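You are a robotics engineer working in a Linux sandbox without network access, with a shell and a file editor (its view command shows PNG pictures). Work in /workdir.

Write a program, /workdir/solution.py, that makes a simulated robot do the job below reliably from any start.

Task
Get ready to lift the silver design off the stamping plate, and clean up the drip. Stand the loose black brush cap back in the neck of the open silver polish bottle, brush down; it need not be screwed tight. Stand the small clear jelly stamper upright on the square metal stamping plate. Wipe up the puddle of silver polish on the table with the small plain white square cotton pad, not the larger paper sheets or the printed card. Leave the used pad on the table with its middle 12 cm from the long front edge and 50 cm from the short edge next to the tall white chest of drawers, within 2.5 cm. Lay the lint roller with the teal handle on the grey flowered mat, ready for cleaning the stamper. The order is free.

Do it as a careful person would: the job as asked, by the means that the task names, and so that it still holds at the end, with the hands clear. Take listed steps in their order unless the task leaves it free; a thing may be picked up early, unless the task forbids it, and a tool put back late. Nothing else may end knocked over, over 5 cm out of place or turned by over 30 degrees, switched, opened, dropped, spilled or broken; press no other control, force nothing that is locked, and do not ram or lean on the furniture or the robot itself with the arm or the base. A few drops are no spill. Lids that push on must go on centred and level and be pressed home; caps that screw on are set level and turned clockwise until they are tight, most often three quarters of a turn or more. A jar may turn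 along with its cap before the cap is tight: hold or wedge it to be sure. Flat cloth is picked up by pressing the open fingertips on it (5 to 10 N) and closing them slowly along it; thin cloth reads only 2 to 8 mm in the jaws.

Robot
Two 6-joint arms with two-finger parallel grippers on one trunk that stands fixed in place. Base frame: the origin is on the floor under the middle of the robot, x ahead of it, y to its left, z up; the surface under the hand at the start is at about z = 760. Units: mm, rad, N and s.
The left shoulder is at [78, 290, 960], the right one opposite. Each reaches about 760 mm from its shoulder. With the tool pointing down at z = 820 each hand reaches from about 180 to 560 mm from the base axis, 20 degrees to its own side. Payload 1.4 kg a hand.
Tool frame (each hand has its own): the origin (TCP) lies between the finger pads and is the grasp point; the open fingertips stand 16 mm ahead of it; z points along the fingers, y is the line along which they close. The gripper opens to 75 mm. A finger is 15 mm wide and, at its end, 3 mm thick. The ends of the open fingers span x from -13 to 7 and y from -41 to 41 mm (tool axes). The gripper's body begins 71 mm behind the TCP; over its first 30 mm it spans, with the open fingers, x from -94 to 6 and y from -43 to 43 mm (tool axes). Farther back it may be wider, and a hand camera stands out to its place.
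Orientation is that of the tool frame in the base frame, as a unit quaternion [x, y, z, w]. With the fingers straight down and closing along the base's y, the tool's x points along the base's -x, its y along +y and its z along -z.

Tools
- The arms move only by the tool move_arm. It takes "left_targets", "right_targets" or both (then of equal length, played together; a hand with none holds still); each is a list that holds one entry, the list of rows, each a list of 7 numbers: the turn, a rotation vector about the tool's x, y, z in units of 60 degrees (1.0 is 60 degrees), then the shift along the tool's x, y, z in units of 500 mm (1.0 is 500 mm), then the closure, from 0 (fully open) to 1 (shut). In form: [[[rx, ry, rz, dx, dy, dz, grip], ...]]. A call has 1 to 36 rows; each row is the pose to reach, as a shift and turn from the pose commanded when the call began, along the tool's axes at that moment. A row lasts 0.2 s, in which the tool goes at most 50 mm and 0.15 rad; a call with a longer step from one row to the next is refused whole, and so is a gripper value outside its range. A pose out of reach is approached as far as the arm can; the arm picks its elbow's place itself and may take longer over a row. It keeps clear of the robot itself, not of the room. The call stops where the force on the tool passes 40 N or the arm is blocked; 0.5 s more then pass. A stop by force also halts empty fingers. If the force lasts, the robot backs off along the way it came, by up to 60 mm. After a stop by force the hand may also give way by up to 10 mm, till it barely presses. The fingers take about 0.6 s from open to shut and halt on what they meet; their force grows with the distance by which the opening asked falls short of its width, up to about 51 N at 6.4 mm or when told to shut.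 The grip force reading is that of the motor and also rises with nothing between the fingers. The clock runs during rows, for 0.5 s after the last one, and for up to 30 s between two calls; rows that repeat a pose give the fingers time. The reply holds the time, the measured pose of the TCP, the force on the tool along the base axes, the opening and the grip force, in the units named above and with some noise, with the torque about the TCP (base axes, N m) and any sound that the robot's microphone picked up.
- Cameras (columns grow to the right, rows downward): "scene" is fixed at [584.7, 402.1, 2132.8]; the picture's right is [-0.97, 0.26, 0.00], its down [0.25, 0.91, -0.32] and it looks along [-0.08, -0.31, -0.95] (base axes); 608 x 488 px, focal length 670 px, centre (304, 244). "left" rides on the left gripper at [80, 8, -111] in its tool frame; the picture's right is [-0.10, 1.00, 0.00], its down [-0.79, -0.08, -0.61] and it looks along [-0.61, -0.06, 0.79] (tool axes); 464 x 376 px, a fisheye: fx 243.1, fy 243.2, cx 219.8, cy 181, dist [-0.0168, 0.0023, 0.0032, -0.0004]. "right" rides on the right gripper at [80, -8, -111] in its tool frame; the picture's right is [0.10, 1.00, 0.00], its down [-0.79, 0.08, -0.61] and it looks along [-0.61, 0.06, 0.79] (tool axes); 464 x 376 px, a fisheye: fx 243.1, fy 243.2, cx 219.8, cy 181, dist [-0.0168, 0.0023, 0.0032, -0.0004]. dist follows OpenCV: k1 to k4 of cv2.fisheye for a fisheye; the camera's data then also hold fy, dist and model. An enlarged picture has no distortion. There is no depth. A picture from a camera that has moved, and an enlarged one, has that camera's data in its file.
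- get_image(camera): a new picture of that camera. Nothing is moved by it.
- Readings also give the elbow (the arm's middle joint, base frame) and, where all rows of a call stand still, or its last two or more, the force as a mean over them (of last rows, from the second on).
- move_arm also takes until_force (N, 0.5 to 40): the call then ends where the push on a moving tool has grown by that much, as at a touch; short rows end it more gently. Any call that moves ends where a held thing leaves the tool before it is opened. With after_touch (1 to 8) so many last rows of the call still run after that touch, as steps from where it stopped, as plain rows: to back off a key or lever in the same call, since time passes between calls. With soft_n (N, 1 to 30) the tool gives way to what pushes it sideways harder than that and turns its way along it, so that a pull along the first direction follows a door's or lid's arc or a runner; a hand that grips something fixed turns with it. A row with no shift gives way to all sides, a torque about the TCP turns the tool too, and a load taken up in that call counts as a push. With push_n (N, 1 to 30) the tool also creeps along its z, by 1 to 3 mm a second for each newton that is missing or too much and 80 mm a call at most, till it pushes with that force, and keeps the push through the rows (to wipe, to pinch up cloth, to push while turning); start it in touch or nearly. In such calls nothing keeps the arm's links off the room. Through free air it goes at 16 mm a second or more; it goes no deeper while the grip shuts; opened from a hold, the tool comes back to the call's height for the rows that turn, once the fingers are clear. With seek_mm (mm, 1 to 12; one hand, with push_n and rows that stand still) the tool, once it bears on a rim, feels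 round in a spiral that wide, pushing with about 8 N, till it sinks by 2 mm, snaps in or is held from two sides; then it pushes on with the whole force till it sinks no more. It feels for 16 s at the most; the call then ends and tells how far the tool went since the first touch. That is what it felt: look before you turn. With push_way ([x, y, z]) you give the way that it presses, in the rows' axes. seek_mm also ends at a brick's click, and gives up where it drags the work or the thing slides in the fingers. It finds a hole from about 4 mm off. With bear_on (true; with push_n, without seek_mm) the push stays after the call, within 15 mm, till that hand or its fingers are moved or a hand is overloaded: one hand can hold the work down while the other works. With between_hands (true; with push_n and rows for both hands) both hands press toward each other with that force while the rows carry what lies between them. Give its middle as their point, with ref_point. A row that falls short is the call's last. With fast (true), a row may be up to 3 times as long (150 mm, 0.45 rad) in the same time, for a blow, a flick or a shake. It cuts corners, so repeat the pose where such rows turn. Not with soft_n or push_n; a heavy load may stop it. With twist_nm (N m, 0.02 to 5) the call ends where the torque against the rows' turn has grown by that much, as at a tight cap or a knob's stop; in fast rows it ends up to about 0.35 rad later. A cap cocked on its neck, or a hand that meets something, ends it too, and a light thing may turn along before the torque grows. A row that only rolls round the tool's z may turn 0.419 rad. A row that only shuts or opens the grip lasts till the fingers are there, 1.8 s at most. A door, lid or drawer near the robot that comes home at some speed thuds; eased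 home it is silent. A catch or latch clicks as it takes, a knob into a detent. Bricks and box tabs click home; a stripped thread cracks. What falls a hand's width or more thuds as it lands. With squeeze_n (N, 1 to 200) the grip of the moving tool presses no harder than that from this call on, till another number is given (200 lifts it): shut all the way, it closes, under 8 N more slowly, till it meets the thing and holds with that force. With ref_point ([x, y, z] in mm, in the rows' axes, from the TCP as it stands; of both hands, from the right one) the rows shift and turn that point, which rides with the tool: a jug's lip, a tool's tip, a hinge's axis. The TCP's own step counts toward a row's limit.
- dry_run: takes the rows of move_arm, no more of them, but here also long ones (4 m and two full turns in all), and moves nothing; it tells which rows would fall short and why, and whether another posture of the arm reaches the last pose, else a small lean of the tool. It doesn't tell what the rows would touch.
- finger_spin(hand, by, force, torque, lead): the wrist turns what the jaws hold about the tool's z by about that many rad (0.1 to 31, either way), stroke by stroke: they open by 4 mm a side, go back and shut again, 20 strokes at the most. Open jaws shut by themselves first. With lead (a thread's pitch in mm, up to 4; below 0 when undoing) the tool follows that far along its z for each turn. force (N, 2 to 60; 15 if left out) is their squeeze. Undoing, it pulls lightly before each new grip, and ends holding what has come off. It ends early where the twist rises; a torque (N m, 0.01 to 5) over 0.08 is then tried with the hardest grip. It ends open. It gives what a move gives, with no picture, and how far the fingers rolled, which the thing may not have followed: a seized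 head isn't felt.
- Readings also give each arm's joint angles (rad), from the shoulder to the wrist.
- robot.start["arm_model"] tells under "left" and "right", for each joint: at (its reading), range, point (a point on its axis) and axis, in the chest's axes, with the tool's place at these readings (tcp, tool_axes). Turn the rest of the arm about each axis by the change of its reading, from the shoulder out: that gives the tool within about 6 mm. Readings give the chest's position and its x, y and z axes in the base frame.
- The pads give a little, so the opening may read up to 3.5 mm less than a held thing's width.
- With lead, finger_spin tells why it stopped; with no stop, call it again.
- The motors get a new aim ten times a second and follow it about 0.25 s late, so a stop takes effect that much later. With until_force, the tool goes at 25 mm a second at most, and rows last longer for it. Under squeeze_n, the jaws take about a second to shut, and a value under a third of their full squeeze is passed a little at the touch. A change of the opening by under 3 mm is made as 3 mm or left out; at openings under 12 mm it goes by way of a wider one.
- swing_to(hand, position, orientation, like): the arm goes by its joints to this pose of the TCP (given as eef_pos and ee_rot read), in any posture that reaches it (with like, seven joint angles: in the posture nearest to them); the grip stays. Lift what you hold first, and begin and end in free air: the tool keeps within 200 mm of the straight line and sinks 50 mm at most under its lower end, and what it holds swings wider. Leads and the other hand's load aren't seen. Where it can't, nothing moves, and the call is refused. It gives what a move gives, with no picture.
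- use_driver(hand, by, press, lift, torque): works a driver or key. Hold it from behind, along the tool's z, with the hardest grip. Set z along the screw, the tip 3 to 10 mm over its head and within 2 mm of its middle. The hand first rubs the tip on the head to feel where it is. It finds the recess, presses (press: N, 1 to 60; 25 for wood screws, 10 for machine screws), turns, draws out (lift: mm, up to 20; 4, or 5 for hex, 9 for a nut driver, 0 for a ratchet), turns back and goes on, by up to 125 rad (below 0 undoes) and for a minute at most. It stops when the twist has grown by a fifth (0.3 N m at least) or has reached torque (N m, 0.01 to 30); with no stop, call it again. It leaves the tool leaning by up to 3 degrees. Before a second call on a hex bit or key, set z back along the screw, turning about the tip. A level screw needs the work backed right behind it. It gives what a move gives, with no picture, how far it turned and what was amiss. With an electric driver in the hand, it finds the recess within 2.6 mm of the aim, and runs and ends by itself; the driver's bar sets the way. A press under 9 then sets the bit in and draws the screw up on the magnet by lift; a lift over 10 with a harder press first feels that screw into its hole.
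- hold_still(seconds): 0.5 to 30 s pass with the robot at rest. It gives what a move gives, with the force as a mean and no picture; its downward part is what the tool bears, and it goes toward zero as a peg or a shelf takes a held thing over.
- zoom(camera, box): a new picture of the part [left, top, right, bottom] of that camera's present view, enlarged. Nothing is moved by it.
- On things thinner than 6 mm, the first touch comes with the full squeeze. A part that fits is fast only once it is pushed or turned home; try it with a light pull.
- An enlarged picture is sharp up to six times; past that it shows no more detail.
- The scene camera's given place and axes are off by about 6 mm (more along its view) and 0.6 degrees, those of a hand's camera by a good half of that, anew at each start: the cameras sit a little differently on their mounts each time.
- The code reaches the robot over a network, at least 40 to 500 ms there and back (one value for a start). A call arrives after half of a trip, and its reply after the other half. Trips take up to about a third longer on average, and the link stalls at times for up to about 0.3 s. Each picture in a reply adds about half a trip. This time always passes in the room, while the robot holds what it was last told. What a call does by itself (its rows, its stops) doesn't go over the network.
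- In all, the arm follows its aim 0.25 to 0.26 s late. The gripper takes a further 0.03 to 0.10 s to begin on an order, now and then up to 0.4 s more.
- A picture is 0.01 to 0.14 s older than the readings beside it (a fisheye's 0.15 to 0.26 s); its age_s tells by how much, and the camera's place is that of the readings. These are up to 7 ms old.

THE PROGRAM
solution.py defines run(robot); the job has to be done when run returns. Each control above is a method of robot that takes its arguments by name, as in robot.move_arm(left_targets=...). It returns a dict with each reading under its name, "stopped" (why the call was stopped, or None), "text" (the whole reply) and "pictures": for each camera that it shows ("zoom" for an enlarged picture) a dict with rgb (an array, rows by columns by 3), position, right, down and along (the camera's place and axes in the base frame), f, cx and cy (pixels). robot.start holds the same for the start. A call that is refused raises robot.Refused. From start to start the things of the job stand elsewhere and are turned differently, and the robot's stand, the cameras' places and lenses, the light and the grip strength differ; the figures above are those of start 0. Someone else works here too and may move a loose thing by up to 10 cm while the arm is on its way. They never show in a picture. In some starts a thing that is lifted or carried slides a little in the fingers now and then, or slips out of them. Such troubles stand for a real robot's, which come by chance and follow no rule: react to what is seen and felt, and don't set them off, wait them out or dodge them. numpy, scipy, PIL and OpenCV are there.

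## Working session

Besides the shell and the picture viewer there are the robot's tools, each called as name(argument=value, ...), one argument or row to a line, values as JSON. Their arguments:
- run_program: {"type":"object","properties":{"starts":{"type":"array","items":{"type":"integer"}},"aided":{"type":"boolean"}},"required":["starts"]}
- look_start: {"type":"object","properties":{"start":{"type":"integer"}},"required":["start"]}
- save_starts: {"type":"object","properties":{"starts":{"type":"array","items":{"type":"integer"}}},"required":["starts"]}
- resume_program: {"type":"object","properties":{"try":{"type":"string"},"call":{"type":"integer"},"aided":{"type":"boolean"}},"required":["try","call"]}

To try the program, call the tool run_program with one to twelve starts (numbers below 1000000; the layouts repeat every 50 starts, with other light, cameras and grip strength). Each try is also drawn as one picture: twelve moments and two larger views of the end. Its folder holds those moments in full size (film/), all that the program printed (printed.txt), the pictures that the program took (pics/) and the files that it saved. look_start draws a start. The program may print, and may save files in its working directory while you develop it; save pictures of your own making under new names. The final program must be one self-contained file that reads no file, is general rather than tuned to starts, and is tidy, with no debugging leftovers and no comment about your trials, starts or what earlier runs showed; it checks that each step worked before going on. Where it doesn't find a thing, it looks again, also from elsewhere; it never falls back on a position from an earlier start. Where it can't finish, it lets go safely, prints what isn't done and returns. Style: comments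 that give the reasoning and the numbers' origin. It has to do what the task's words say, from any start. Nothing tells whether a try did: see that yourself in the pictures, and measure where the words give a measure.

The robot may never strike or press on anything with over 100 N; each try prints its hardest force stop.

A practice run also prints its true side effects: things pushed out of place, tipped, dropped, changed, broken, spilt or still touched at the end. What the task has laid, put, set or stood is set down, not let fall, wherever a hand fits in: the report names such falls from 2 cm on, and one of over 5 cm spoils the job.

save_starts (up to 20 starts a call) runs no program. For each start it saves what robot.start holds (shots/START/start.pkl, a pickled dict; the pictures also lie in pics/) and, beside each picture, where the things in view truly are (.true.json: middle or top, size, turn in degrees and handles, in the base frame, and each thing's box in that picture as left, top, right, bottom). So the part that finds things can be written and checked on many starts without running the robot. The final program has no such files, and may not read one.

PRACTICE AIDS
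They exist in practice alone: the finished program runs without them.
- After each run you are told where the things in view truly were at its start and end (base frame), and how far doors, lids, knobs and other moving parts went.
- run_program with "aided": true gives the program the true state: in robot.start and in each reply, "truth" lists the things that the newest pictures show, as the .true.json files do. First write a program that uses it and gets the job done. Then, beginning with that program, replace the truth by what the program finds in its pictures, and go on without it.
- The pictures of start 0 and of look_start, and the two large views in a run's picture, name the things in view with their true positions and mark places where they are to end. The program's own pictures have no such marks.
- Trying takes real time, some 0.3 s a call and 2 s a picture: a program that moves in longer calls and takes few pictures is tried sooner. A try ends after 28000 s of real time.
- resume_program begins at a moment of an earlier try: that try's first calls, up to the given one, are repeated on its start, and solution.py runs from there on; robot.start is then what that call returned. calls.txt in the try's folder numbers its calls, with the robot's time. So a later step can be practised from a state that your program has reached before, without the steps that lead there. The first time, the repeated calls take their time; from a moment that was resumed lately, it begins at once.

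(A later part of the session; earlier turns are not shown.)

```bash
cd /workdir && cat src/a_core.py; grep -h "fit the cotton" runs/04[4-7]*/log.txt | grep -o "score [0-9.-]*" | awk '{print $2}' | sort -n | awk '{a[NR]=$1} END{print NR, a[1],a[2],a[3],a[5],a[10],a[int(NR/4)],a[int(NR/2)]}'
```

```text
import contextlib
import copy

import cv2
import numpy as np
from scipy import ndimage
from scipy.optimize import least_squares
from scipy.spatial.transform import Rotation

# All lengths are mm, in the base frame. The things' sizes were measured in enlarged pictures.
TABLE_Z = 760.0
MAT_Z = 761.0
MAT_HALF = np.array([142.5, 210.0])
UP = np.array([0.0, 0.0, 1.0])


class Trouble(Exception):
    """A step did not work out; the caller may look again and retry."""


# ---------------------------------------------------------------- geometry

def turn(axis, angle):
    return Rotation.from_rotvec(np.multiply.outer(angle, np.eye(3)[axis])).as_matrix()


def heading(angle):
    return np.stack([np.cos(angle), np.sin(angle), np.zeros_like(angle)], -1)


def unit(v):
    return v / np.linalg.norm(v, axis=-1, keepdims=True)


def rotvec(R):
    return Rotation.from_matrix(R).as_rotvec()


def spin(v):
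    return Rotation.from_rotvec(v).as_matrix()


def at_height(p, z):
    return np.array([p[0], p[1], z], float)


def combinations(*values):
    return [a.ravel() for a in np.meshgrid(*values, indexing="ij")]


def leaning(azimuth, lean):
    """Tool axes with the fingers leaning from straight down toward an azimuth, closing level."""
    return turn(2, azimuth) @ turn(1, np.pi - lean)


def grid(centre, half, step, yaw=0.0):
    """Points of a level rectangle; rows run along its own x, columns along its y."""
    x, y = (np.arange(-h, h + step / 2, step) for h in half)
    R = turn(2, yaw)
    return centre + x[:, None, None] * R[:, 0] + y[None, :, None] * R[:, 1]


def corners(centre, half, yaw=0.0):
    signs = np.array([[1, 1], [1, -1], [-1, -1], [-1, 1]])
    return centre + (signs * half) @ turn(2, yaw)[:, :2].T


def grey(rgb):
    return cv2.cvtColor(rgb, cv2.COLOR_RGB2GRAY).astype(np.float32)


def peak(values):
    """Place of the largest value along the last axis, refined by a parabola, and that value."""
    k = np.clip(values.argmax(-1), 1, values.shape[-1] - 2)[..., None]
    a, b, c = (np.take_along_axis(values, k + i, -1)[..., 0] for i in (-1, 0, 1))
    return k[..., 0] + np.clip((c - a) / np.maximum(2 * (2 * b - a - c), 1e-9), -1, 1), b


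# ---------------------------------------------------------------- cameras

class View:
    """A picture and the camera that took it."""

    def __init__(self, picture):
        self.rgb = picture["rgb"]
        self.C = np.array(picture["position"], float)
        u, _, vt = np.linalg.svd(np.stack([picture[k] for k in ("right", "down", "along")], 1))
        self.R = u @ vt
        self.f = np.array([picture["f"], picture.get("fy", picture["f"])])
        self.centre = np.array([picture["cx"], picture["cy"]]) - 0.5  # arrays index pixel middles
        self.dist = picture["dist"] if picture.get("model") == "fisheye" else None
        self.size = np.array(self.rgb.shape[1::-1])

    def placed(self, C, R):
        other = copy.copy(self)
        other.C, other.R = C, R
        return other

    def nudged(self, v):
        return self.placed(self.C + v[3:6], self.R @ spin(v[:3]))

    def _stretch(self, angle):
        return np.polyval([*self.dist[::-1], 1.0], angle * angle)

    def pixels(self, points):
        d = (np.asarray(points, float) - self.C) @ self.R
        if self.dist is None:
            return d[..., :2] / np.maximum(d[..., 2:], 1e-3) * self.f + self.centre
        r = np.hypot(d[..., :1], d[..., 1:2]) + 1e-9
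        angle = np.arctan2(r, d[..., 2:])
        return d[..., :2] / r * angle * self._stretch(angle) * self.f + self.centre

    def rays(self, pixels):
        n = (np.asarray(pixels, float) - self.centre) / self.f
        if self.dist is None:
            return unit(np.concatenate([n, np.ones_like(n[..., :1])], -1)) @ self.R.T
        angle = r = np.linalg.norm(n, axis=-1, keepdims=True) + 1e-9
        for _ in range(3):
            angle = r / self._stretch(angle)
        return np.concatenate([n / r * np.sin(angle), np.cos(angle)], -1) @ self.R.T

    def hit(self, pixels, z):
        d = self.rays(pixels)
        return self.C + d * (z - self.C[2]) / np.minimum(d[..., 2:], -1e-3)

    def inset(self, points):
        """How many pixels inside the picture's frame the points fall."""
        uv = self.pixels(points)
        return np.minimum(uv, self.size - 1 - uv).min(-1)

    def sample(self, points, image=None):
        uv = self.pixels(points).astype(np.float32)
        return cv2.remap(self.rgb if image is None else image, uv, None, cv2.INTER_LINEAR,
                         borderMode=cv2.BORDER_REPLICATE)


def mosaic(views, points):
    """Colours of a 2-D array of points, blended from overlapping views; black where unseen."""
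    total = np.zeros(points.shape, np.float32)
    weight = np.zeros(points.shape[:2] + (1,), np.float32)
    for view in views:
        w = np.clip(view.inset(points), 0, 30)[..., None]
        if w.any():
            total += view.sample(points) * w
            weight += w
    return total / np.maximum(weight, 1e-6)


class SceneCamera:
    """The fixed camera. Its given place is only approximate, until the mat has refined it."""

    def __init__(self, robot):
        self.robot = robot
        self.view = View(robot.start["pictures"]["scene"])

    def picture(self):
        picture = self.robot.get_image(camera="scene")["pictures"]["scene"]
        return View(picture).placed(self.view.C, self.view.R)

    def cover(self, outline, step):
        """Enlarged pictures that together show a convex outline at about step mm a pixel."""
        view = self.view
        uv = view.pixels(outline)
        depth = (outline.mean(0) - view.C) @ view.R[:, 2]
        size = view.size * np.clip(step * view.f[0] / depth, 1 / 6, 1)
        low = np.clip(uv.min(0), 0, view.size - size)
        high = np.clip(uv.max(0) - size, low, view.size - size)
        counts = np.ceil((high - low) / (0.95 * size)).astype(int) + 1
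        views = []
        for u, v in zip(*combinations(*(np.linspace(*a) for a in zip(low, high, counts)))):
            box = np.float32([u, v] + size * np.array([[0, 0], [1, 0], [1, 1], [0, 1]]))
            if cv2.intersectConvexConvex(box, np.float32(uv))[0] > 1:
                reply = self.robot.zoom(camera="scene", box=box[[0, 2]].ravel().tolist())
                views.append(View(reply["pictures"]["zoom"]).placed(view.C, view.R))
        return views


class Mat:
    """The flowered mat: a sharp top view of it is the map by which the hands find their place."""

    STEP = 0.4

    def __init__(self, scene):
        self.scene, self._rays = scene, {}
        self.refresh(trust=1.0)

    def outline(self, margin=0.0):
        return corners(self.centre, MAT_HALF + margin, self.yaw)

    def local(self, points):
        return ((points - self.centre) @ turn(2, self.yaw))[..., :2]

    def refresh(self, trust=1e4):
        """Finds the mat and maps it. Only the first time may that move the scene camera's place."""
        self._find_roughly()
        self._fit_edges(self.scene.cover(self.outline(30), self.STEP), trust)
        self.points = grid(self.centre, MAT_HALF + 25, self.STEP, self.yaw)
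        self.rgb = mosaic(self.views, self.points)
        self.grey = grey(self.rgb)
        seen = ndimage.minimum_filter(self.grey, 9) > 0
        self._soft = cv2.GaussianBlur(self.grey, (0, 0), 1.2) * seen

    def _find_roughly(self):
        """The rectangle of the mat's size that is darker inside than outside on all four sides."""
        view, step, best = self.scene.picture(), 4.0, (0.0,)
        nx, ny = np.round(MAT_HALF / step).astype(int)
        for yaw in np.radians(np.arange(-30, 31, 1.5)):
            points = grid(np.array([620.0, 0.0, MAT_Z]), (360, 520), step, yaw)
            shade = np.log(grey(view.sample(points)) + 5)
            score = 0.0
            for axis, half, length in ((0, nx, ny), (1, ny, nx)):
                rise = np.roll(shade, -2, axis) - np.roll(shade, 2, axis)
                for side in (1, -1):
                    edge = ndimage.uniform_filter1d(np.clip(side * rise, -0.4, 0.4), 2 * length, 1 - axis)
                    score = score + np.roll(edge, -side * half, axis) / 4
            k = np.unravel_index(score.argmax(), score.shape)
            best = max(best, (score[k], yaw, points[k]), key=lambda b: b[0])
        if best[0] < 0.12:
            raise Trouble("the mat is not in sight")
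        _, self.yaw, self.centre = best

    def _fit_edges(self, views, trust):
        """Four straight edges of known length fix the camera's height and lean over the table."""
        given, centre, yaw = self.scene.view, self.centre, self.yaw
        v = np.zeros(9)

        def errors(v, edges):
            camera, R = given.nudged(v), turn(2, yaw + v[8])
            off = [((camera.hit(uv, MAT_Z) - centre - [v[6], v[7], 0]) @ R)[:, axis] - place
                   for axis, place, uv in edges]
            return np.concatenate(off + [trust * v[:3] / 0.06, trust * v[3:6] / 50])

        for reach in (12, 3, 1.5):
            edges, camera = [], given.nudged(v)
            self.views = [view.placed(camera.C, camera.R) for view in views]
            for axis, side in ((0, 1), (0, -1), (1, 1), (1, -1)):
                along = np.arange(20 - MAT_HALF[1 - axis], MAT_HALF[1 - axis] - 20, 3.0)
                out = side * turn(2, self.yaw)[:, axis]
                line = self.centre + MAT_HALF[axis] * out + along[:, None] * turn(2, self.yaw)[:, 1 - axis]
                shade = grey(mosaic(self.views, line[:, None] + np.arange(-reach, reach, 0.2)[:, None] * out))
                k, rise = peak(ndimage.gaussian_filter1d(shade, 2, axis=1, order=1))
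                good = (rise > 2) & (shade.min(1) > 0)
                found = line + (0.2 * k - reach)[:, None] * out
                edges.append((axis, side * MAT_HALF[axis], camera.pixels(found[good])))
            fit = least_squares(errors, v, args=(edges,), loss="cauchy", f_scale=reach / 10,
                                x_scale=[0.001] * 3 + [1] * 5 + [0.001])
            v = fit.x
            self.centre, self.yaw = centre + [v[6], v[7], 0], yaw + v[8]
        if (np.abs(fit.fun) < 0.3).sum() < 150:
            raise Trouble("the mat's edges are not clear")
        self.scene.view = camera = given.nudged(v)
        self.views = [view.placed(camera.C, camera.R) for view in views]

    def _expected(self, view):
        """The map as a camera would see it, and where it is known."""
        key = (*view.f, *view.centre)
        if key not in self._rays:
            u, v = ((np.arange(2 * n) + 0.5) / 2 - 0.5 for n in view.size)
            self._rays[key] = (view.rays(np.stack(np.meshgrid(u, v), -1)) @ view.R).astype(np.float32)
        d = self._rays[key] @ (view.R.T @ turn(2, self.yaw)).astype(np.float32)
        start = self.local(view.C) - self.local(self.points[0, 0])
        place = (start + d[..., :2] * ((MAT_Z - view.C[2]) / np.minimum(d[..., 2:], -1e-3))) / self.STEP
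        image = cv2.remap(self._soft, place[..., ::-1].astype(np.float32), None, cv2.INTER_LINEAR)
        image, known = (cv2.resize(a, tuple(view.size), interpolation=cv2.INTER_AREA)
                        for a in (image, np.float32(image > 0)))
        return image, known > 0.99

    def _matches(self, view, shade, reach, half):
        """Map points and the pixels at which the patches round them are really seen."""
        expected, known = self._expected(view)
        known = ndimage.minimum_filter(known, 2 * half + 1, mode="constant")
        padded = cv2.copyMakeBorder(shade, *[reach] * 4, cv2.BORDER_REPLICATE)
        pairs = []
        for y, x in np.argwhere(known[::half, ::half]) * half:
            patch = expected[y - half:y + half + 1, x - half:x + half + 1]
            if patch.std() < 8:
                continue
            window = padded[y - half:y + half + 1 + 2 * reach, x - half:x + half + 1 + 2 * reach]
            fit = cv2.matchTemplate(window, patch, cv2.TM_CCOEFF_NORMED)
            _, best, _, (i, j) = cv2.minMaxLoc(fit)
            if best > 0.65 and 0 < min(i, j) and max(i, j) < 2 * reach:
                pairs.append((x, y, x + peak(fit[j])[0] - reach, y + peak(fit[:, i])[0] - reach))
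        pairs = np.array(pairs, float).reshape(-1, 4)
        return view.hit(pairs[:, :2], MAT_Z), pairs[:, 2:]

    def locate(self, view, reach):
        """A hand camera's true place, searched within reach pixels; None if the match is poor."""
        shade, v = grey(view.rgb), np.zeros(6)

        def errors(v, points, seen):
            return np.concatenate([(view.nudged(v).pixels(points) - seen).ravel(), v[:3] * 2, v[3:] / 30])

        for reach, half in ((reach, 14), (6, 10), (3, 8), (3, 8), (3, 8)):
            found, before = self._matches(view.nudged(v), shade, reach, half), v
            if len(found[0]) < 12:
                return None
            for scale in (reach / 3, reach / 10):
                fit = least_squares(errors, v, args=found, loss="cauchy", f_scale=scale,
                                    x_scale=[0.005] * 3 + [1] * 3)
                v = fit.x
            if reach == 3 and np.abs(v - before)[3:].max() < 0.3:
                break
        good = np.linalg.norm(fit.fun[:-6].reshape(-1, 2), axis=1) < 0.6
        return view.nudged(v) if good.sum() >= 45 and good.mean() > 0.6 else None
282 0.05 0.05 0.07 0.07 0.10 0.39 0.66
```

```bash
cd /workdir && cat t19.py; cat ed.py; sed -n 1,200p dev.py | head -70
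```

```text
from t18 import *
import copy
mat,V,c,yaw,T,m0,W=fake(RUNS[1]);S0=Survey(mat,None)
class R: pass
def arms():
    r=R();r.start=pickle.load(open('shots/2/start.pkl','rb'));return [Arm(r,s) for s in ('right','left')]
A=arms();bare0=None
def shifted(s):
    T={}
    for cam in ['scene','left','right']:
        for o in json.load(open(f'shots/{s}/pics/000_{cam}.true.json'))['things']: T[o['name']]=o
    m=np.array(T['flowered work mat']['centre']);d=(m-c)*[1,1,0]
    S=copy.copy(S0);S.mat=copy.copy(S0.mat);S.mat.centre=c+d
    S.places={k:(None if v is None else v+np.r_[d[:2],0][:len(v)]) for k,v in S0.places.items()}
    S.stands=[x+d[:2] for x in S0.stands];S.clutter=[((lambda f:lambda p:f(p-d))(f),t) for f,t in S0.clutter]
    S.near=copy.copy(S0.near);S.near.points=S0.near.points+d
    S.places[BOTTLE]=np.array(T['silver stamping polish']['centre'][:2]);S.places[STAMPER]=np.array(T['jelly stamper']['centre'][:2])
    # the pale patches of the old picture stay, which only makes it harder
    if 'lint roller' in T:
        a=np.array(T['lint roller']['centre']);b=np.array(T['sticky roll']['centre']) if 'sticky roll' in T else None
        y=np.arctan2(*(b-a)[1::-1]) if b is not None else np.radians(T['lint roller']['yaw']);S.places[ROLLER]=np.r_[a[:2],y]
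    else: del S.places[ROLLER]
    return S,m
for s in map(int,sys.argv[1:]) if sys.argv[1:] else range(30):
    S,m=shifted(s);line=f'{s:2d} {m[:2].astype(int)}'
    for E in (CapErrand,StamperErrand,RollerErrand):
        if S[E.SHAPE] is None: continue
        t=time.time()
        try:
            e=E(A,S);R_=compose(e.goal,e.grip)[1];line+=f' | {e.arm.side[0]} {e.cost:.1f} lean {np.degrees(np.arccos(-R_[2,2])):.0f}'
            if E is RollerErrand: line+=f' s {e.grip[0][0]:.0f} at {(e.goal[0]-m)[:2].round()} {np.degrees(np.arctan2(e.goal[1][1,0],e.goal[1][0,0])):.0f} n {len(e.targets[2])}'
        except Trouble as x: line+=' | NONE'
        line+=f' {time.time()-t:.0f}s'
        if E is CapErrand: S.places[CAPPED]=S[BOTTLE];del S.places[BOTTLE],S.places[CAP]
        if E is StamperErrand: S.places[STAMPER]=S[PLATE][:2]
    print(line,flush=True)
def sub(f,a,b,n=1):
    s=open('/workdir/src/'+f).read();assert s.count(a)>=1,(f,a);assert n==0 or s.count(a)==n,(f,a,s.count(a));open('/workdir/src/'+f,'w').write(s.replace(a,b))
def cut(f,a,b,new):
    "replace from a up to (not including) b; b None = end"
    s=open('/workdir/src/'+f).read();assert s.count(a)==1,(f,a,s.count(a));i=s.index(a);j=len(s) if b is None else s.index(b,i+1);open('/workdir/src/'+f,'w').write(s[:i]+new+s[j:])
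"""development helpers: build, record and replay"""
import glob,pickle,os,json,numpy as np
from PIL import Image
def source(): return ''.join(open(f).read() for f in sorted(glob.glob('/workdir/src/*.py')))
def load():
    import types,sys
    open('/tmp/built_%d.py'%os.getpid(),'w').write(source())
    m=types.ModuleType('main');exec(compile(source(),'/tmp/built_%d.py'%os.getpid(),'exec'),m.__dict__);return m
def strip(r):
    r=dict(r);r['pictures']={k:{a:b for a,b in v.items() if a!='rgb'} for k,v in r.get('pictures',{}).items()};return r
class Rec:
    def __init__(s,robot):
        if 'scene' not in robot.start.get('pictures',{}) or 'left' not in robot.start['pictures']:
            st=dict(robot.hold_still(seconds=.5));st['pictures']={c:robot.get_image(camera=c)['pictures'][c] for c in ('scene','left','right')};robot.start=st
        s.r=robot;s.start=robot.start;s.Refused=robot.Refused;s.f=open('calls.pkl','wb');pickle.dump(('start',{},strip(robot.start)),s.f);s.n=0;s.last=robot.start
    def __getattr__(s,name):
        def call(**kw):
            r=getattr(s.r,name)(**kw);s.n+=1;s.last=r;pickle.dump((name,kw,strip(r)),s.f);s.f.flush();return r
        return call
def calls(run):
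    out=[];f=open(f'/workdir/runs/{run}/calls.pkl','rb')
    while True:
        try: out.append(pickle.load(f))
        except EOFError: return out
_idx={}
def index(run,C):
    if run not in _idx:
        fs=sorted((f for f in os.listdir(f'/workdir/runs/{run}/pics') if f.endswith('.png') and f[0].isdigit()),key=lambda f:int(f.split('_')[0]))
        nums=sorted({int(f.split('_')[0]) for f in fs})
        ns=[n for n,c in enumerate(C) if c[2]['pictures']]
        _idx[run]=dict(zip(ns,nums))
    return _idx[run]
def reply(run,n,C=None):
    C=C or calls(run);r=dict(C[n][2]);i=index(run,C)
    r['pictures']={k:dict(v,rgb=np.array(Image.open(f'/workdir/runs/{run}/pics/{i[n]:03d}_{k}.png').convert('RGB'))) for k,v in r['pictures'].items()};return r
def rgb(run,n,C=None): return list(reply(run,n,C)['pictures'].values())[0]['rgb']
class End(BaseException): pass
class Replay:
    class Refused(Exception): pass
    def __init__(s,run): s.run=run;s.C=calls(run);s.n=0;s.start=s.last=reply(run,0,s.C)
    def __getattr__(s,name):
        def call(**kw):
            s.n+=1
            if s.n>=len(s.C) or s.C[s.n][0]!=name: raise End(s.n,name)
            s.last=reply(s.run,s.n,s.C);return s.last
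        return call
def things(r):
    T={}
    for o in r['truth']:
        if o['name']=='polish brush cap' and 'polish brush cap' in T and o['tilt']<30: continue
        T[o['name']]=o
    return T
def keep(tag,view,**extra):
    with open('views.pkl','ab') as f: pickle.dump((tag,dict(view.__dict__),extra),f)
def views(run,M):
    out=[];f=open(f'/workdir/runs/{run}/views.pkl','rb')
    while True:
        try: t,d,e=pickle.load(f)
        except EOFError: return out
        v=M.View.__new__(M.View);v.__dict__.update(d);v.tag=t;v.extra=e;out.append(v)
```

```bash
cd /workdir && for d in runs/04[0-7]*; do echo -n "$(basename $d): "; grep -h "fit the cotton" $d/log.txt | grep -o "score [0-9.-]*" | awk '{printf "%s ", $2}'; echo; done | cut -c1-170; cat src/b_outline.py | sed -n 1,125p
```

```text
040_start1: 1.20 0.93 0.71 0.44 0.71 0.74 0.23 0.75 
040_start3: 1.15 1.01 0.73 0.74 0.58 0.32 0.37 0.09 0.43 
040_start5: 0.97 0.79 0.62 0.60 0.45 0.37 0.46 0.29 0.54 0.83 0.58 0.42 0.50 0.52 0.56 0.58 0.35 0.58 
040_start8: 1.08 0.91 0.72 0.48 0.46 0.50 0.25 0.54 
041_start1: 
041_start13: 
041_start3: 
041_start8: 
042_start0: 
042_start1: 1.19 1.19 0.97 0.97 0.13 0.80 
042_start10: 1.19 1.19 0.98 0.98 0.18 0.78 
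042_start11: 1.20 1.20 0.98 0.98 0.16 0.79 
042_start13: 1.11 1.11 0.92 0.92 0.06 0.52 
042_start19: 1.11 1.11 0.88 0.88 0.09 0.41 
042_start2: 1.24 1.24 1.05 1.05 0.18 0.90 
042_start4: 1.19 1.19 0.95 0.95 0.10 0.40 
042_start6: 1.19 1.19 0.93 0.93 0.13 0.80 
042_start7: 0.99 0.99 0.82 0.82 0.11 0.76 
042_start8: 1.20 1.20 1.03 1.03 0.15 0.39 
042_start9: 1.19 1.18 0.94 0.94 0.07 0.79 
043_start0: 1.15 1.15 0.90 0.90 
043_start1: 1.19 1.19 0.92 0.92 0.14 0.81 
043_start10: 1.19 1.19 0.94 0.94 
043_start11: 1.20 1.20 0.98 0.98 
043_start13: 1.09 1.09 0.90 0.90 0.13 0.77 
043_start19: 1.12 1.12 0.88 0.88 0.17 0.76 
043_start2: 1.21 1.21 0.97 0.97 0.14 0.79 
043_start4: 1.22 1.22 0.94 0.94 0.15 0.80 
043_start6: 1.19 1.18 0.92 0.92 0.14 0.80 
043_start7: 1.07 1.07 0.82 0.82 0.22 0.79 
043_start8: 1.16 1.16 0.90 0.90 0.17 0.78 
043_start9: 1.17 1.17 0.94 0.94 0.16 0.85 0.99 0.99 0.76 0.76 0.14 0.79 
044_start1: 1.20 1.20 0.96 0.96 0.27 0.31 0.86 0.86 0.66 0.66 0.11 0.62 
044_start13: 1.12 1.12 0.90 0.90 0.10 0.48 
044_start19: 1.15 1.14 0.86 0.86 0.28 0.38 0.39 0.39 0.30 0.30 0.08 0.35 
044_start4: 1.19 1.19 0.95 0.95 0.13 0.42 
044_start6: 1.18 1.18 0.92 0.92 0.10 0.79 1.02 1.01 0.71 0.71 0.22 0.67 
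044_start9: 1.15 1.15 0.95 0.95 0.33 0.68 0.98 0.98 0.76 0.76 0.15 0.88 
045_start1: 1.18 1.18 0.93 0.93 0.17 0.41 
045_start13: 1.12 1.12 0.91 0.91 0.18 0.26 
045_start19: 1.11 1.10 0.89 0.89 0.16 0.77 0.96 0.96 0.71 0.71 0.34 0.43 
045_start6: 1.13 1.13 0.94 0.94 0.14 0.43 
045_start8: 1.17 1.17 0.90 0.90 0.12 0.38 0.52 0.52 0.31 0.31 0.17 0.56 
045_start9: 1.18 1.17 0.94 0.94 0.13 0.33 
046_start19: 1.12 1.12 0.88 0.88 0.50 0.63 0.91 0.91 0.71 0.71 0.11 0.48 0.55 0.55 0.52 0.52 0.05 0.49 0.60 0.59 0.48 0.48 0.05 0.46 0.59 0.59 0.42 0.42 0.08 0.51 0.58 0.
046_start9: 1.16 1.16 0.95 0.95 0.52 0.64 0.80 0.80 0.71 0.71 0.16 0.58 0.60 0.60 0.59 0.59 0.09 0.51 0.60 0.60 0.59 0.59 0.14 0.56 0.63 0.62 0.54 0.54 0.12 0.38 0.65 0.6
047_start1: 1.18 1.17 0.95 0.95 0.15 0.82 1.01 1.01 0.79 0.79 0.14 0.81 
047_start11: 1.20 1.20 0.92 0.92 0.16 0.80 1.07 1.07 0.76 0.76 0.17 0.80 
047_start13: 1.11 1.10 0.91 0.91 0.07 0.36 
047_start19: 1.13 1.13 0.90 0.90 0.10 0.31 
047_start6: 1.19 1.19 0.93 0.93 0.07 0.21 
047_start7: 1.09 1.09 0.82 0.82 0.11 0.71 0.94 0.94 0.77 0.77 0.14 0.71 
047_start8: 1.19 1.18 0.89 0.89 0.15 0.41 
047_start9: 1.19 1.19 0.97 0.97 0.15 0.82 1.01 1.00 0.76 0.76 0.07 0.85 


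# ---------------------------------------------------------------- outlines

class Edges:
    """The edges of a view, faint and strong alike, against which outlines are scored."""

    def __init__(self, view, blur):
        self.view = view
        shade = cv2.GaussianBlur(np.log(view.rgb.astype(np.float32) + 12), (0, 0), blur)
        gy, gx = np.gradient(shade * blur, axis=(0, 1))
        field = np.dstack([(gx * gx - gy * gy).mean(2), (2 * gx * gy).mean(2)])  # doubled angles
        energy = cv2.GaussianBlur((gx * gx + gy * gy).mean(2), (0, 0), 2 * blur)
        self.seen = seen = ndimage.minimum_filter(view.rgb.max(2), int(6 * blur)) > 0
        grain = 4 * np.percentile(energy[seen], 15) if seen.any() else 1.0
        self.field = field * (seen / (2 * energy + grain + 1e-4))[..., None].astype(np.float32)

    def along(self, line):
        """For lines (..., points, 3): about 1 where a piece follows an edge, -1 across one."""
        uv = self.view.pixels(line).astype(np.float32)
        t = unit(uv[..., 1:, :] - uv[..., :-1, :] + np.float32(1e-6))
        middle = (uv[..., 1:, :] + uv[..., :-1, :]) / 2
        field = lookup(self.field, middle)
        return (t[..., 1] ** 2 - t[..., 0] ** 2) * field[..., 0] - 2 * t[..., 0] * t[..., 1] * field[..., 1]

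    def score(self, lines):
        return np.concatenate([self.along(line) for line in lines], -1).mean(-1)


def lookup(image, uv):
    """Values of an image at any number of places; zero outside of it."""
    flat = uv.reshape(-1, 2).astype(np.float32)
    padded = np.pad(flat, ((0, 512 - len(flat) % 512), (0, 0))).reshape(-1, 512, 2)
    values = cv2.remap(image, padded, None, cv2.INTER_LINEAR)
    return values.reshape(-1, *image.shape[2:])[:len(flat)].reshape(uv.shape[:-1] + image.shape[2:])


def search(score, start, reach, step, halvings=0):
    """The parameters within reach of start that score best, on a grid and then on finer ones."""
    best, reach, step = (np.array(a, float) for a in (start, reach, step))
    counts = np.round(reach / step).astype(int)
    for _ in range(halvings + 1):
        tried = best + np.stack(combinations(*(np.arange(-n, n + 1) for n in counts)), -1) * step
        scores = np.concatenate([score(part) for part in np.array_split(tried, len(tried) // 3000 + 1)])
        best, step, counts = tried[scores.argmax()], step / 2, np.minimum(counts, 2)
    return best, scores.max()


def arc(centre, axis, radius, eye, first=-np.pi, last=np.pi, count=33):
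    """Part of a circle round an axis; the angles count from the side that faces the eye."""
    side = unit(np.cross(axis, eye - centre) + 1e-9)
    near = np.cross(side, axis)
    angles = np.linspace(first, last, count)[:, None]
    return centre[..., None, :] + radius * (np.cos(angles) * near[..., None, :] + np.sin(angles) * side[..., None, :])


def flanks(a, b, radius, eye, count=9):
    """The two side outlines of a cylinder from a to b; radius may be a column, one for each point."""
    axis = unit(b - a)
    away = np.cross(axis, eye - a) + 1e-9
    distance = np.linalg.norm(away, axis=-1, keepdims=True)
    side, toward = away / distance, np.minimum(np.mean(radius) / distance, 1)
    line = a[..., None, :] + np.linspace(0, 1, count)[:, None] * (b - a)[..., None, :]
    return [line + radius * (toward * np.cross(side, axis) + s * np.sqrt(1 - toward ** 2) * side)[..., None, :]
            for s in (1, -1)]


def polyline(vertices, count):
    """Lines through vertices (..., n, 3), each side cut into count pieces."""
    return np.concatenate([np.linspace(vertices[..., i, :], vertices[..., i + 1, :], count, endpoint=False, axis=-2)
                           for i in range(vertices.shape[-2] - 1)] + [vertices[..., -1:, :]], -2)


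def disc(radius):
    return cv2.getStructuringElement(cv2.MORPH_ELLIPSE, (2 * int(radius) + 1,) * 2)


def broad(mask, radius):
    """The parts of a mask in which a disc of so many pixels fits."""
    return cv2.morphologyEx(np.uint8(mask), cv2.MORPH_OPEN, disc(radius)) > 0


class Plan(Edges):
    """Views from one place as one picture of a level rectangle, as if taken straight from above."""

    def __init__(self, views, centre, half, step, margin=0.0):
        self.points, self.step, self.z = grid(centre, np.add(half, margin), step), step, centre[2]
        eye = views[0].C
        cy, cx, f = (eye - self.points[0, 0]) / step + [0.5, 0.5, 0]
        super().__init__(View(dict(rgb=mosaic(views, self.points).astype(np.uint8), position=eye, right=[0, 1, 0],
                                   down=[1, 0, 0], along=-UP, f=f, cx=cx, cy=cy)), 1.2)
        shade, skip = np.log(grey(self.view.rgb) + 12), int(4 / step)
        coarse, rim = shade[::skip, ::skip], int(margin / 4) + 1
        ground = ndimage.percentile_filter(coarse[rim:-rim, rim:-rim], 30, 31)  # of the 12 cm around
        self.relief = shade - cv2.resize(np.pad(ground, rim, "edge"), tuple(self.view.size))

    def blurred(self, image, mm):
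        return cv2.GaussianBlur(np.float32(image), (0, 0), mm / self.step)

    def distance_to(self, mask):
        """A function that gives the level distance of points from a mask; large outside the plan."""
        nearness = np.maximum(100 - self.step * cv2.distanceTransform(np.uint8(~mask), cv2.DIST_L2, 5), 0)
        return lambda points: 100 - lookup(nearness, (points[..., 1::-1] - self.points[0, 0, 1::-1]) / self.step)

    def overhead(self, image, z):
        """An image of this plan, moved so that what is z high appears straight over its place."""
        zoom = self.zoom(z)
        warp = np.column_stack([zoom * np.eye(2), (1 - zoom) * self.view.centre])
        return cv2.warpAffine(image, warp, tuple(self.view.size), flags=cv2.INTER_LINEAR | cv2.WARP_INVERSE_MAP)

    def zoom(self, z):
        return (self.view.C[2] - self.z) / (self.view.C[2] - z)

    def scan(self, lines):
        """Scores at every place for an outline that is given round the origin, at about one height."""
        z = np.concatenate(lines)[:, 2].mean()
        ends = [polyline(line[:, 1::-1], 8) * self.zoom(z) / self.step for line in lines]
        t = unit(np.concatenate([np.diff(e, axis=0) for e in ends]) + 1e-9)
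        uv = np.round(np.concatenate([(e[1:] + e[:-1]) / 2 for e in ends])).astype(int)
        half, total = np.abs(uv).max(), 0
        for channel, weight in enumerate((t[:, 1] ** 2 - t[:, 0] ** 2, -2 * t[:, 0] * t[:, 1])):
            kernel = np.zeros((2 * half + 1,) * 2, np.float32)
            np.add.at(kernel, (uv[:, 1] + half, uv[:, 0] + half), weight / len(uv))
            total = total + cv2.filter2D(self.field[..., channel], -1, kernel, borderType=cv2.BORDER_CONSTANT)
        return self.overhead(total, z)
```

```bash
cd /workdir && rm -rf src_047 && cp -r src src_047 && cat > /tmp/e1.py <<'EOF'
import sys; sys.path.insert(0,'/workdir')
from ed import *
cut('h_job.py','class PadSlide:','    def over(self, height):','''class PadSlide:
    """Slides the pad over the table under the fingertips, along the first route that an arm can do.

    A route is a list of stops: x, y, and within how many mm. The pace is 25 mm a second; slower,
    the pad soaks up no more, and only pushes what it cannot hold ahead of it as one bead.
    """

    OPENING, PUSH, STEP = 24.0, 1, 5.0  # the joints' friction adds some newtons to the push

    def __init__(self, arms, survey, routes):
        self.x, self.pressing = survey[PAD], False
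        for self.stops in routes:
            self.cost, self.R, self.arm = min((self.plan(arm, survey) for arm in arms), key=lambda plan: plan[0])
            if np.isfinite(self.cost):
                return
        raise Trouble("neither arm can slide the pad along its way")

    def plan(self, arm, survey):
        """The hand keeps its axes all the way, and a centimetre of reach in hand for its corrections."""
        places = lifted(np.array([self.x[:2]] + [stop[:2] for stop in self.stops]), PAD.z + FINGER[3, 2])
        azimuth = np.radians(np.arange(-120, 121, 5.0))
        R, cost = leaning(azimuth, 0.0), (azimuth + 0.96 * arm.sign) ** 2  # this way the camera also sees the mat
        for p in polyline(places, 3):
            p = np.tile(p, (len(R), 1))
            cost += stretch(arm, p, R) + crowding(arm, p, R, self.OPENING, survey.obstacles())
            cost[arm.solve(p, R)[1] < 10] = np.inf
        return cost.min(), R[cost.argmin()], arm

''')
sub('h_job.py','''        for *stop, within in self.stops:
            self.slide(stop, within)
''','''        while self.stops:
            *stop, within = self.stops[0]
            self.slide(stop, within)
            self.stops = self.stops[1:]
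''')
sub('h_job.py','"""The tool trails its aim by up to 5 cm here, so it takes a few goes; each is checked by sight."""','"""The joints\' friction and the pad\'s slip take up a part of each go, so each is checked by sight."""')
cut('h_job.py','    def is_wiped(self):','    def work(self):','''    def is_wiped(self):
        """The pad is full with about four fifths of the puddle's 1100 mm²; the rest can only be thinned out."""
        left = sum(map(len, self.survey.puddles(self.survey.wide)))
        return self.wipes > 0 and left < (150 if self.wipes == 1 else 350)

    def find_puddle(self):
        for plan in itertools.chain([self.survey.wide], self.other_plans(1.0)):
            for puddle in self.survey.puddles(plan):
                return puddle.mean(0)
        raise Trouble("the puddle is nowhere to be seen")

    def wipe(self):
        """Round the puddle, then through it in one stroke that goes on toward the pad's place.

        What the pad cannot hold would be left as a bead where the stroke turns or ends; a long
        stroke rubs it out. The lane leaves room for half the puddle and half the pad's diagonal.
        """
        self.need(PAD)
        goal, middle = (*self.find_pad_goal(), 6), self.find_puddle()
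        axes = -turn(2, self.mat.yaw)[:2, :2].T  # away from the mat, and to the right

        def stop(aside, along, within):
            return (*(middle[:2] + [aside, along] @ axes), within)

        behind = (self.survey[PAD][:2] - middle[:2]) @ axes[1] + 30
        lead = [stop(68, along, 12) for along in (62, -62) if along < behind] + [stop(0, -62, 5)]
        routes = [lead + [stop(0, 240, 30), goal]] + [lead + [stop(0, along, 20)] for along in (200, 150, 100)]
        slide = PadSlide(self.arms, self.survey, routes)
        to_come = len(slide.stops) - len(lead)
        try:
            self.slide_pad(slide)
        finally:
            self.wipes += len(slide.stops) <= to_come

    def pad_lies(self):
        pad = self.survey[PAD]
        return pad is not None and self.pad_goal is not None and np.linalg.norm(pad[:2] - self.pad_goal) < 11

    def leave_pad(self):
        """Where no arm reaches both the pad and its place, one brings it half way for the other."""
        self.need(PAD)
        goal = self.find_pad_goal()
        if not self.pad_lies():
            half_way = (goal + self.survey[PAD][:2]) / 2
            self.slide_pad(PadSlide(self.arms, self.survey, [[(*goal, 6)], [(*half_way, 15)]]))

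    def slide_pad(self, slide):
        try:
            self.perform(slide)
        finally:
            self.left[PAD] = slide.x

''')
sub('h_job.py','''    def other_plans(self):
        """The table round the mat from the scene camera, and then from each hand."""
        yield self.survey.around()''','''    def other_plans(self, step=0.4):
        """The table round the mat from the scene camera, and then from each hand."""
        yield self.survey.around(step)''')
sub('h_job.py','centre, (190, 190), 0.6))','centre, (190, 190), max(step, 0.6)))')
sub('f_survey.py','''    def around(self):
        """A sharp plan that also takes in the table round the mat."""
        return Plan(self.mat.scene.cover(self.mat.outline(125), 0.4), self.mat.centre, self.half + 125, 0.4)''','''    def around(self, step):
        """A new plan that also takes in the table round the mat."""
        return Plan(self.mat.scene.cover(self.mat.outline(160), step), self.mat.centre, self.half + 160, step)''')
sub('f_survey.py','''    def puddles(self):
        """The patches of polish on the bare table, as their points, the largest first.

        Silver is hardly darker than the table, but bluer by about 8 per cent, also in a shadow.
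        """
        plan = self.wide
''','''    def puddles(self, plan):
        """The patches of polish on the bare table, as their points in a plan of 1 mm, the largest first.

        Silver is hardly darker than the table, but bluer by about 8 per cent, also in a shadow.
        """
''')
sub('h_job.py','''        """
        arm, scene, back = self.arms[0]''','''        """
        if self.pad_goal is not None:
            return self.pad_goal
        arm, scene, back = self.arms[0]''')
sub('h_job.py','''        return goal[:2]
''','''        self.pad_goal = goal[:2]
        return self.pad_goal
''')
sub('a_core.py','import copy\n','import copy\nimport itertools\n')
EOF
python /tmp/e1.py && sed -i 's/for p in S.puddles()\]/for p in S.puddles(S.wide)]/' devrun.py && cat t18.py | head -30
```

```text
from data import *
class Sc:
    def __init__(s,V): s.V=V
    def cover(s,o,step): return tag(s.V,'wide','front') if step>.6 else tag(s.V,'mat')
def fake(run):
    V,c,yaw,T,m,W=load(run)
    mat=Mat.__new__(Mat);mat.centre=c;mat.yaw=yaw;mat.views=tag(V,'mat');mat.scene=Sc(V);mat.refresh=lambda:None
    return mat,V,c,yaw,T,m,W
if __name__=='__main__':
  ims=[]
  for run in RUNS[:12]:
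    mat,V,c,yaw,T,m,W=fake(run);t=time.time()
    S=Survey(mat,None);P=S.puddles()
    e=table_edge(tag(V,'wide'),W(m+[-220,-300,-1]),np.array([-1.,0,0]),150)
    print(run[9:],[k.name for k,v in S.places.items() if v is None],len(S.stands),[(len(p),(p.mean(0)-c)[:2].round().tolist()) for p in P],e and (((e[0]-c)@turn(2,yaw))[0].round(1),round(np.degrees(np.arctan2(-e[1][1],-e[1][0])-yaw),1)),f'{time.time()-t:.0f}s')
    if run in (RUNS[0],RUNS[8],RUNS[9],RUNS[11]):
        im=bright(S.wide.view.rgb,.8).astype(float)
        for d,top in S.obstacles(): k=d(S.wide.points)<=0.01;im[k]=im[k]*.6+.4*np.array([0,255,0] if top<780 else [255,160,0] if top<840 else [255,0,0])
        k=S.bare_mat()(S.wide.points)>4;im[k]=im[k]*.6+[0,0,100]
        ims.append(cv2.resize(im.astype(np.uint8),None,fx=.6,fy=.6,interpolation=cv2.INTER_AREA))
  save('v/a.png',tile(ims,2))
```

```bash
cd /workdir && cat > /tmp/e2.py <<'EOF'
import sys; sys.path.insert(0,'/workdir')
from ed import *
sub('f_survey.py','''    def around(self, step):
        """A new plan that also takes in the table round the mat."""
        return Plan(self.mat.scene.cover(self.mat.outline(160), step), self.mat.centre, self.half + 160, step)''','''    def around(self):
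        """A sharp plan that also takes in the table round the mat."""
        return Plan(self.mat.scene.cover(self.mat.outline(125), 0.4), self.mat.centre, self.half + 125, 0.4)''')
sub('h_job.py','''    def other_plans(self, step=0.4):
        """The table round the mat from the scene camera, and then from each hand."""
        yield self.survey.around(step)
''','''    def other_plans(self):
        yield self.survey.around()
        yield from self.hand_plans(0.6)

    def hand_plans(self, step):
        """The parts of the table that each hand can get over."""
''')
sub('h_job.py','max(step, 0.6)','step')
sub('h_job.py','self.other_plans(1.0)','self.hand_plans(1.0)')
EOF
python /tmp/e2.py && cat > t62.py <<'EOF'
from t18 import *
import copy
mat,V,c,yaw,T,m0,W=fake(RUNS[1]);S0=Survey(mat,{})
class R: pass
r=R();r.start=pickle.load(open('shots/2/start.pkl','rb'));A=[Arm(r,s) for s in ('right','left')]
for x in (548,598,648):
  for y in (0,50,100):
    d=np.array([x,y,761])-c;d[2]=0
    S=copy.copy(S0);S.mat=copy.copy(S0.mat);S.mat.centre=c+d
    S.places={k:(None if v is None else v+np.r_[d[:2],0][:len(v)]) for k,v in S0.places.items() if k is not ROLLER}
    S.stands=[q+d[:2] for q in S0.stands];S.clutter=[((lambda f:lambda p:f(p-d))(f),t) for f,t in S0.clutter]
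    j=Job.__new__(Job);j.arms=A;j.survey=S;j.mat=S.mat;j.pad_goal=np.array([x-298.,y-250]);j.wipes=0
    j.find_puddle=lambda:np.array([x-249.,y,760]);out=[]
    def sp(s):
        out.append(f'{s.arm.side} cost {s.cost:.1f} az {np.degrees(np.arctan2(-s.R[1,0],-s.R[0,0])):.0f} last {np.round(np.array(s.stops[-1][:2])-[x-249,y])}');S.places[PAD]=np.r_[s.stops[-1][:2],0]
    j.slide_pad=sp;t=time.time()
    try: j.wipe();j.leave_pad()
    except Trouble as e: out.append(str(e))
    print(x,y,out,f'{time.time()-t:.1f}s')
EOF
python t62.py
```

```text
548 0 ['right cost 4.6 az 60 last [ -49. -250.]'] 0.8s
548 50 ['right cost 5.0 az 60 last [ -49. -250.]'] 0.8s
548 100 ['left cost 4.7 az -60 last [   0. -200.]', 'right cost 0.1 az -60 last [ -49. -250.]'] 1.6s
598 0 ['right cost 0.1 az -45 last [ -49. -250.]'] 0.8s
598 50 ['right cost 0.1 az -45 last [ -49. -250.]'] 0.8s
598 100 ['left cost 0.5 az 50 last [ -49. -250.]'] 0.8s
648 0 ['right cost 0.0 az -50 last [ -49. -250.]'] 0.8s
648 50 ['right cost 1.2 az -60 last [ -49. -250.]'] 0.8s
648 100 ['left cost 0.2 az 55 last [   0. -200.]', 'right cost 0.0 az -55 last [ -49. -250.]'] 1.6s
```

```bash
cd /workdir && cat > /tmp/e3.py <<'EOF'
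import sys; sys.path.insert(0,'/workdir')
from ed import *
sub('a_core.py','''    """A step did not work out; the caller may look again and retry."""
''','''    """A step did not work out; the caller may look again and retry."""


def thrice(attempt):
    for _ in range(2):
        with contextlib.suppress(Trouble):
            return attempt()
    return attempt()
''')
sub('h_job.py','self.mat = Mat(SceneCamera(robot))','self.mat = thrice(lambda: Mat(SceneCamera(robot)))')
sub('h_job.py','''    def look(self):
        self.survey = Survey(self.mat, self.left)

''','')
sub('h_job.py','            self.look()\n','            self.survey = thrice(lambda: Survey(self.mat, self.left))\n')
EOF
python /tmp/e3.py && python - <<'EOF'
s=open('/workdir/devrun.py').read()
s=s.replace("wrap(M.Job,'find_pad_goal',goal_after)","wrap(M.Job,'find_pad_goal',lambda r,j:'goal' in ST or goal_after(r,j))")
open('/workdir/devrun.py','w').write(s)
EOF
printf "import sys; sys.path.insert(0,'/workdir')\nfrom devrun import run\n" > solution.py; python -c "import dev; dev.load()"; nproc; free -g | head -2
```

```text
2
               total        used        free      shared  buff/cache   available
Mem:               3           0           3           0           0           3
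```

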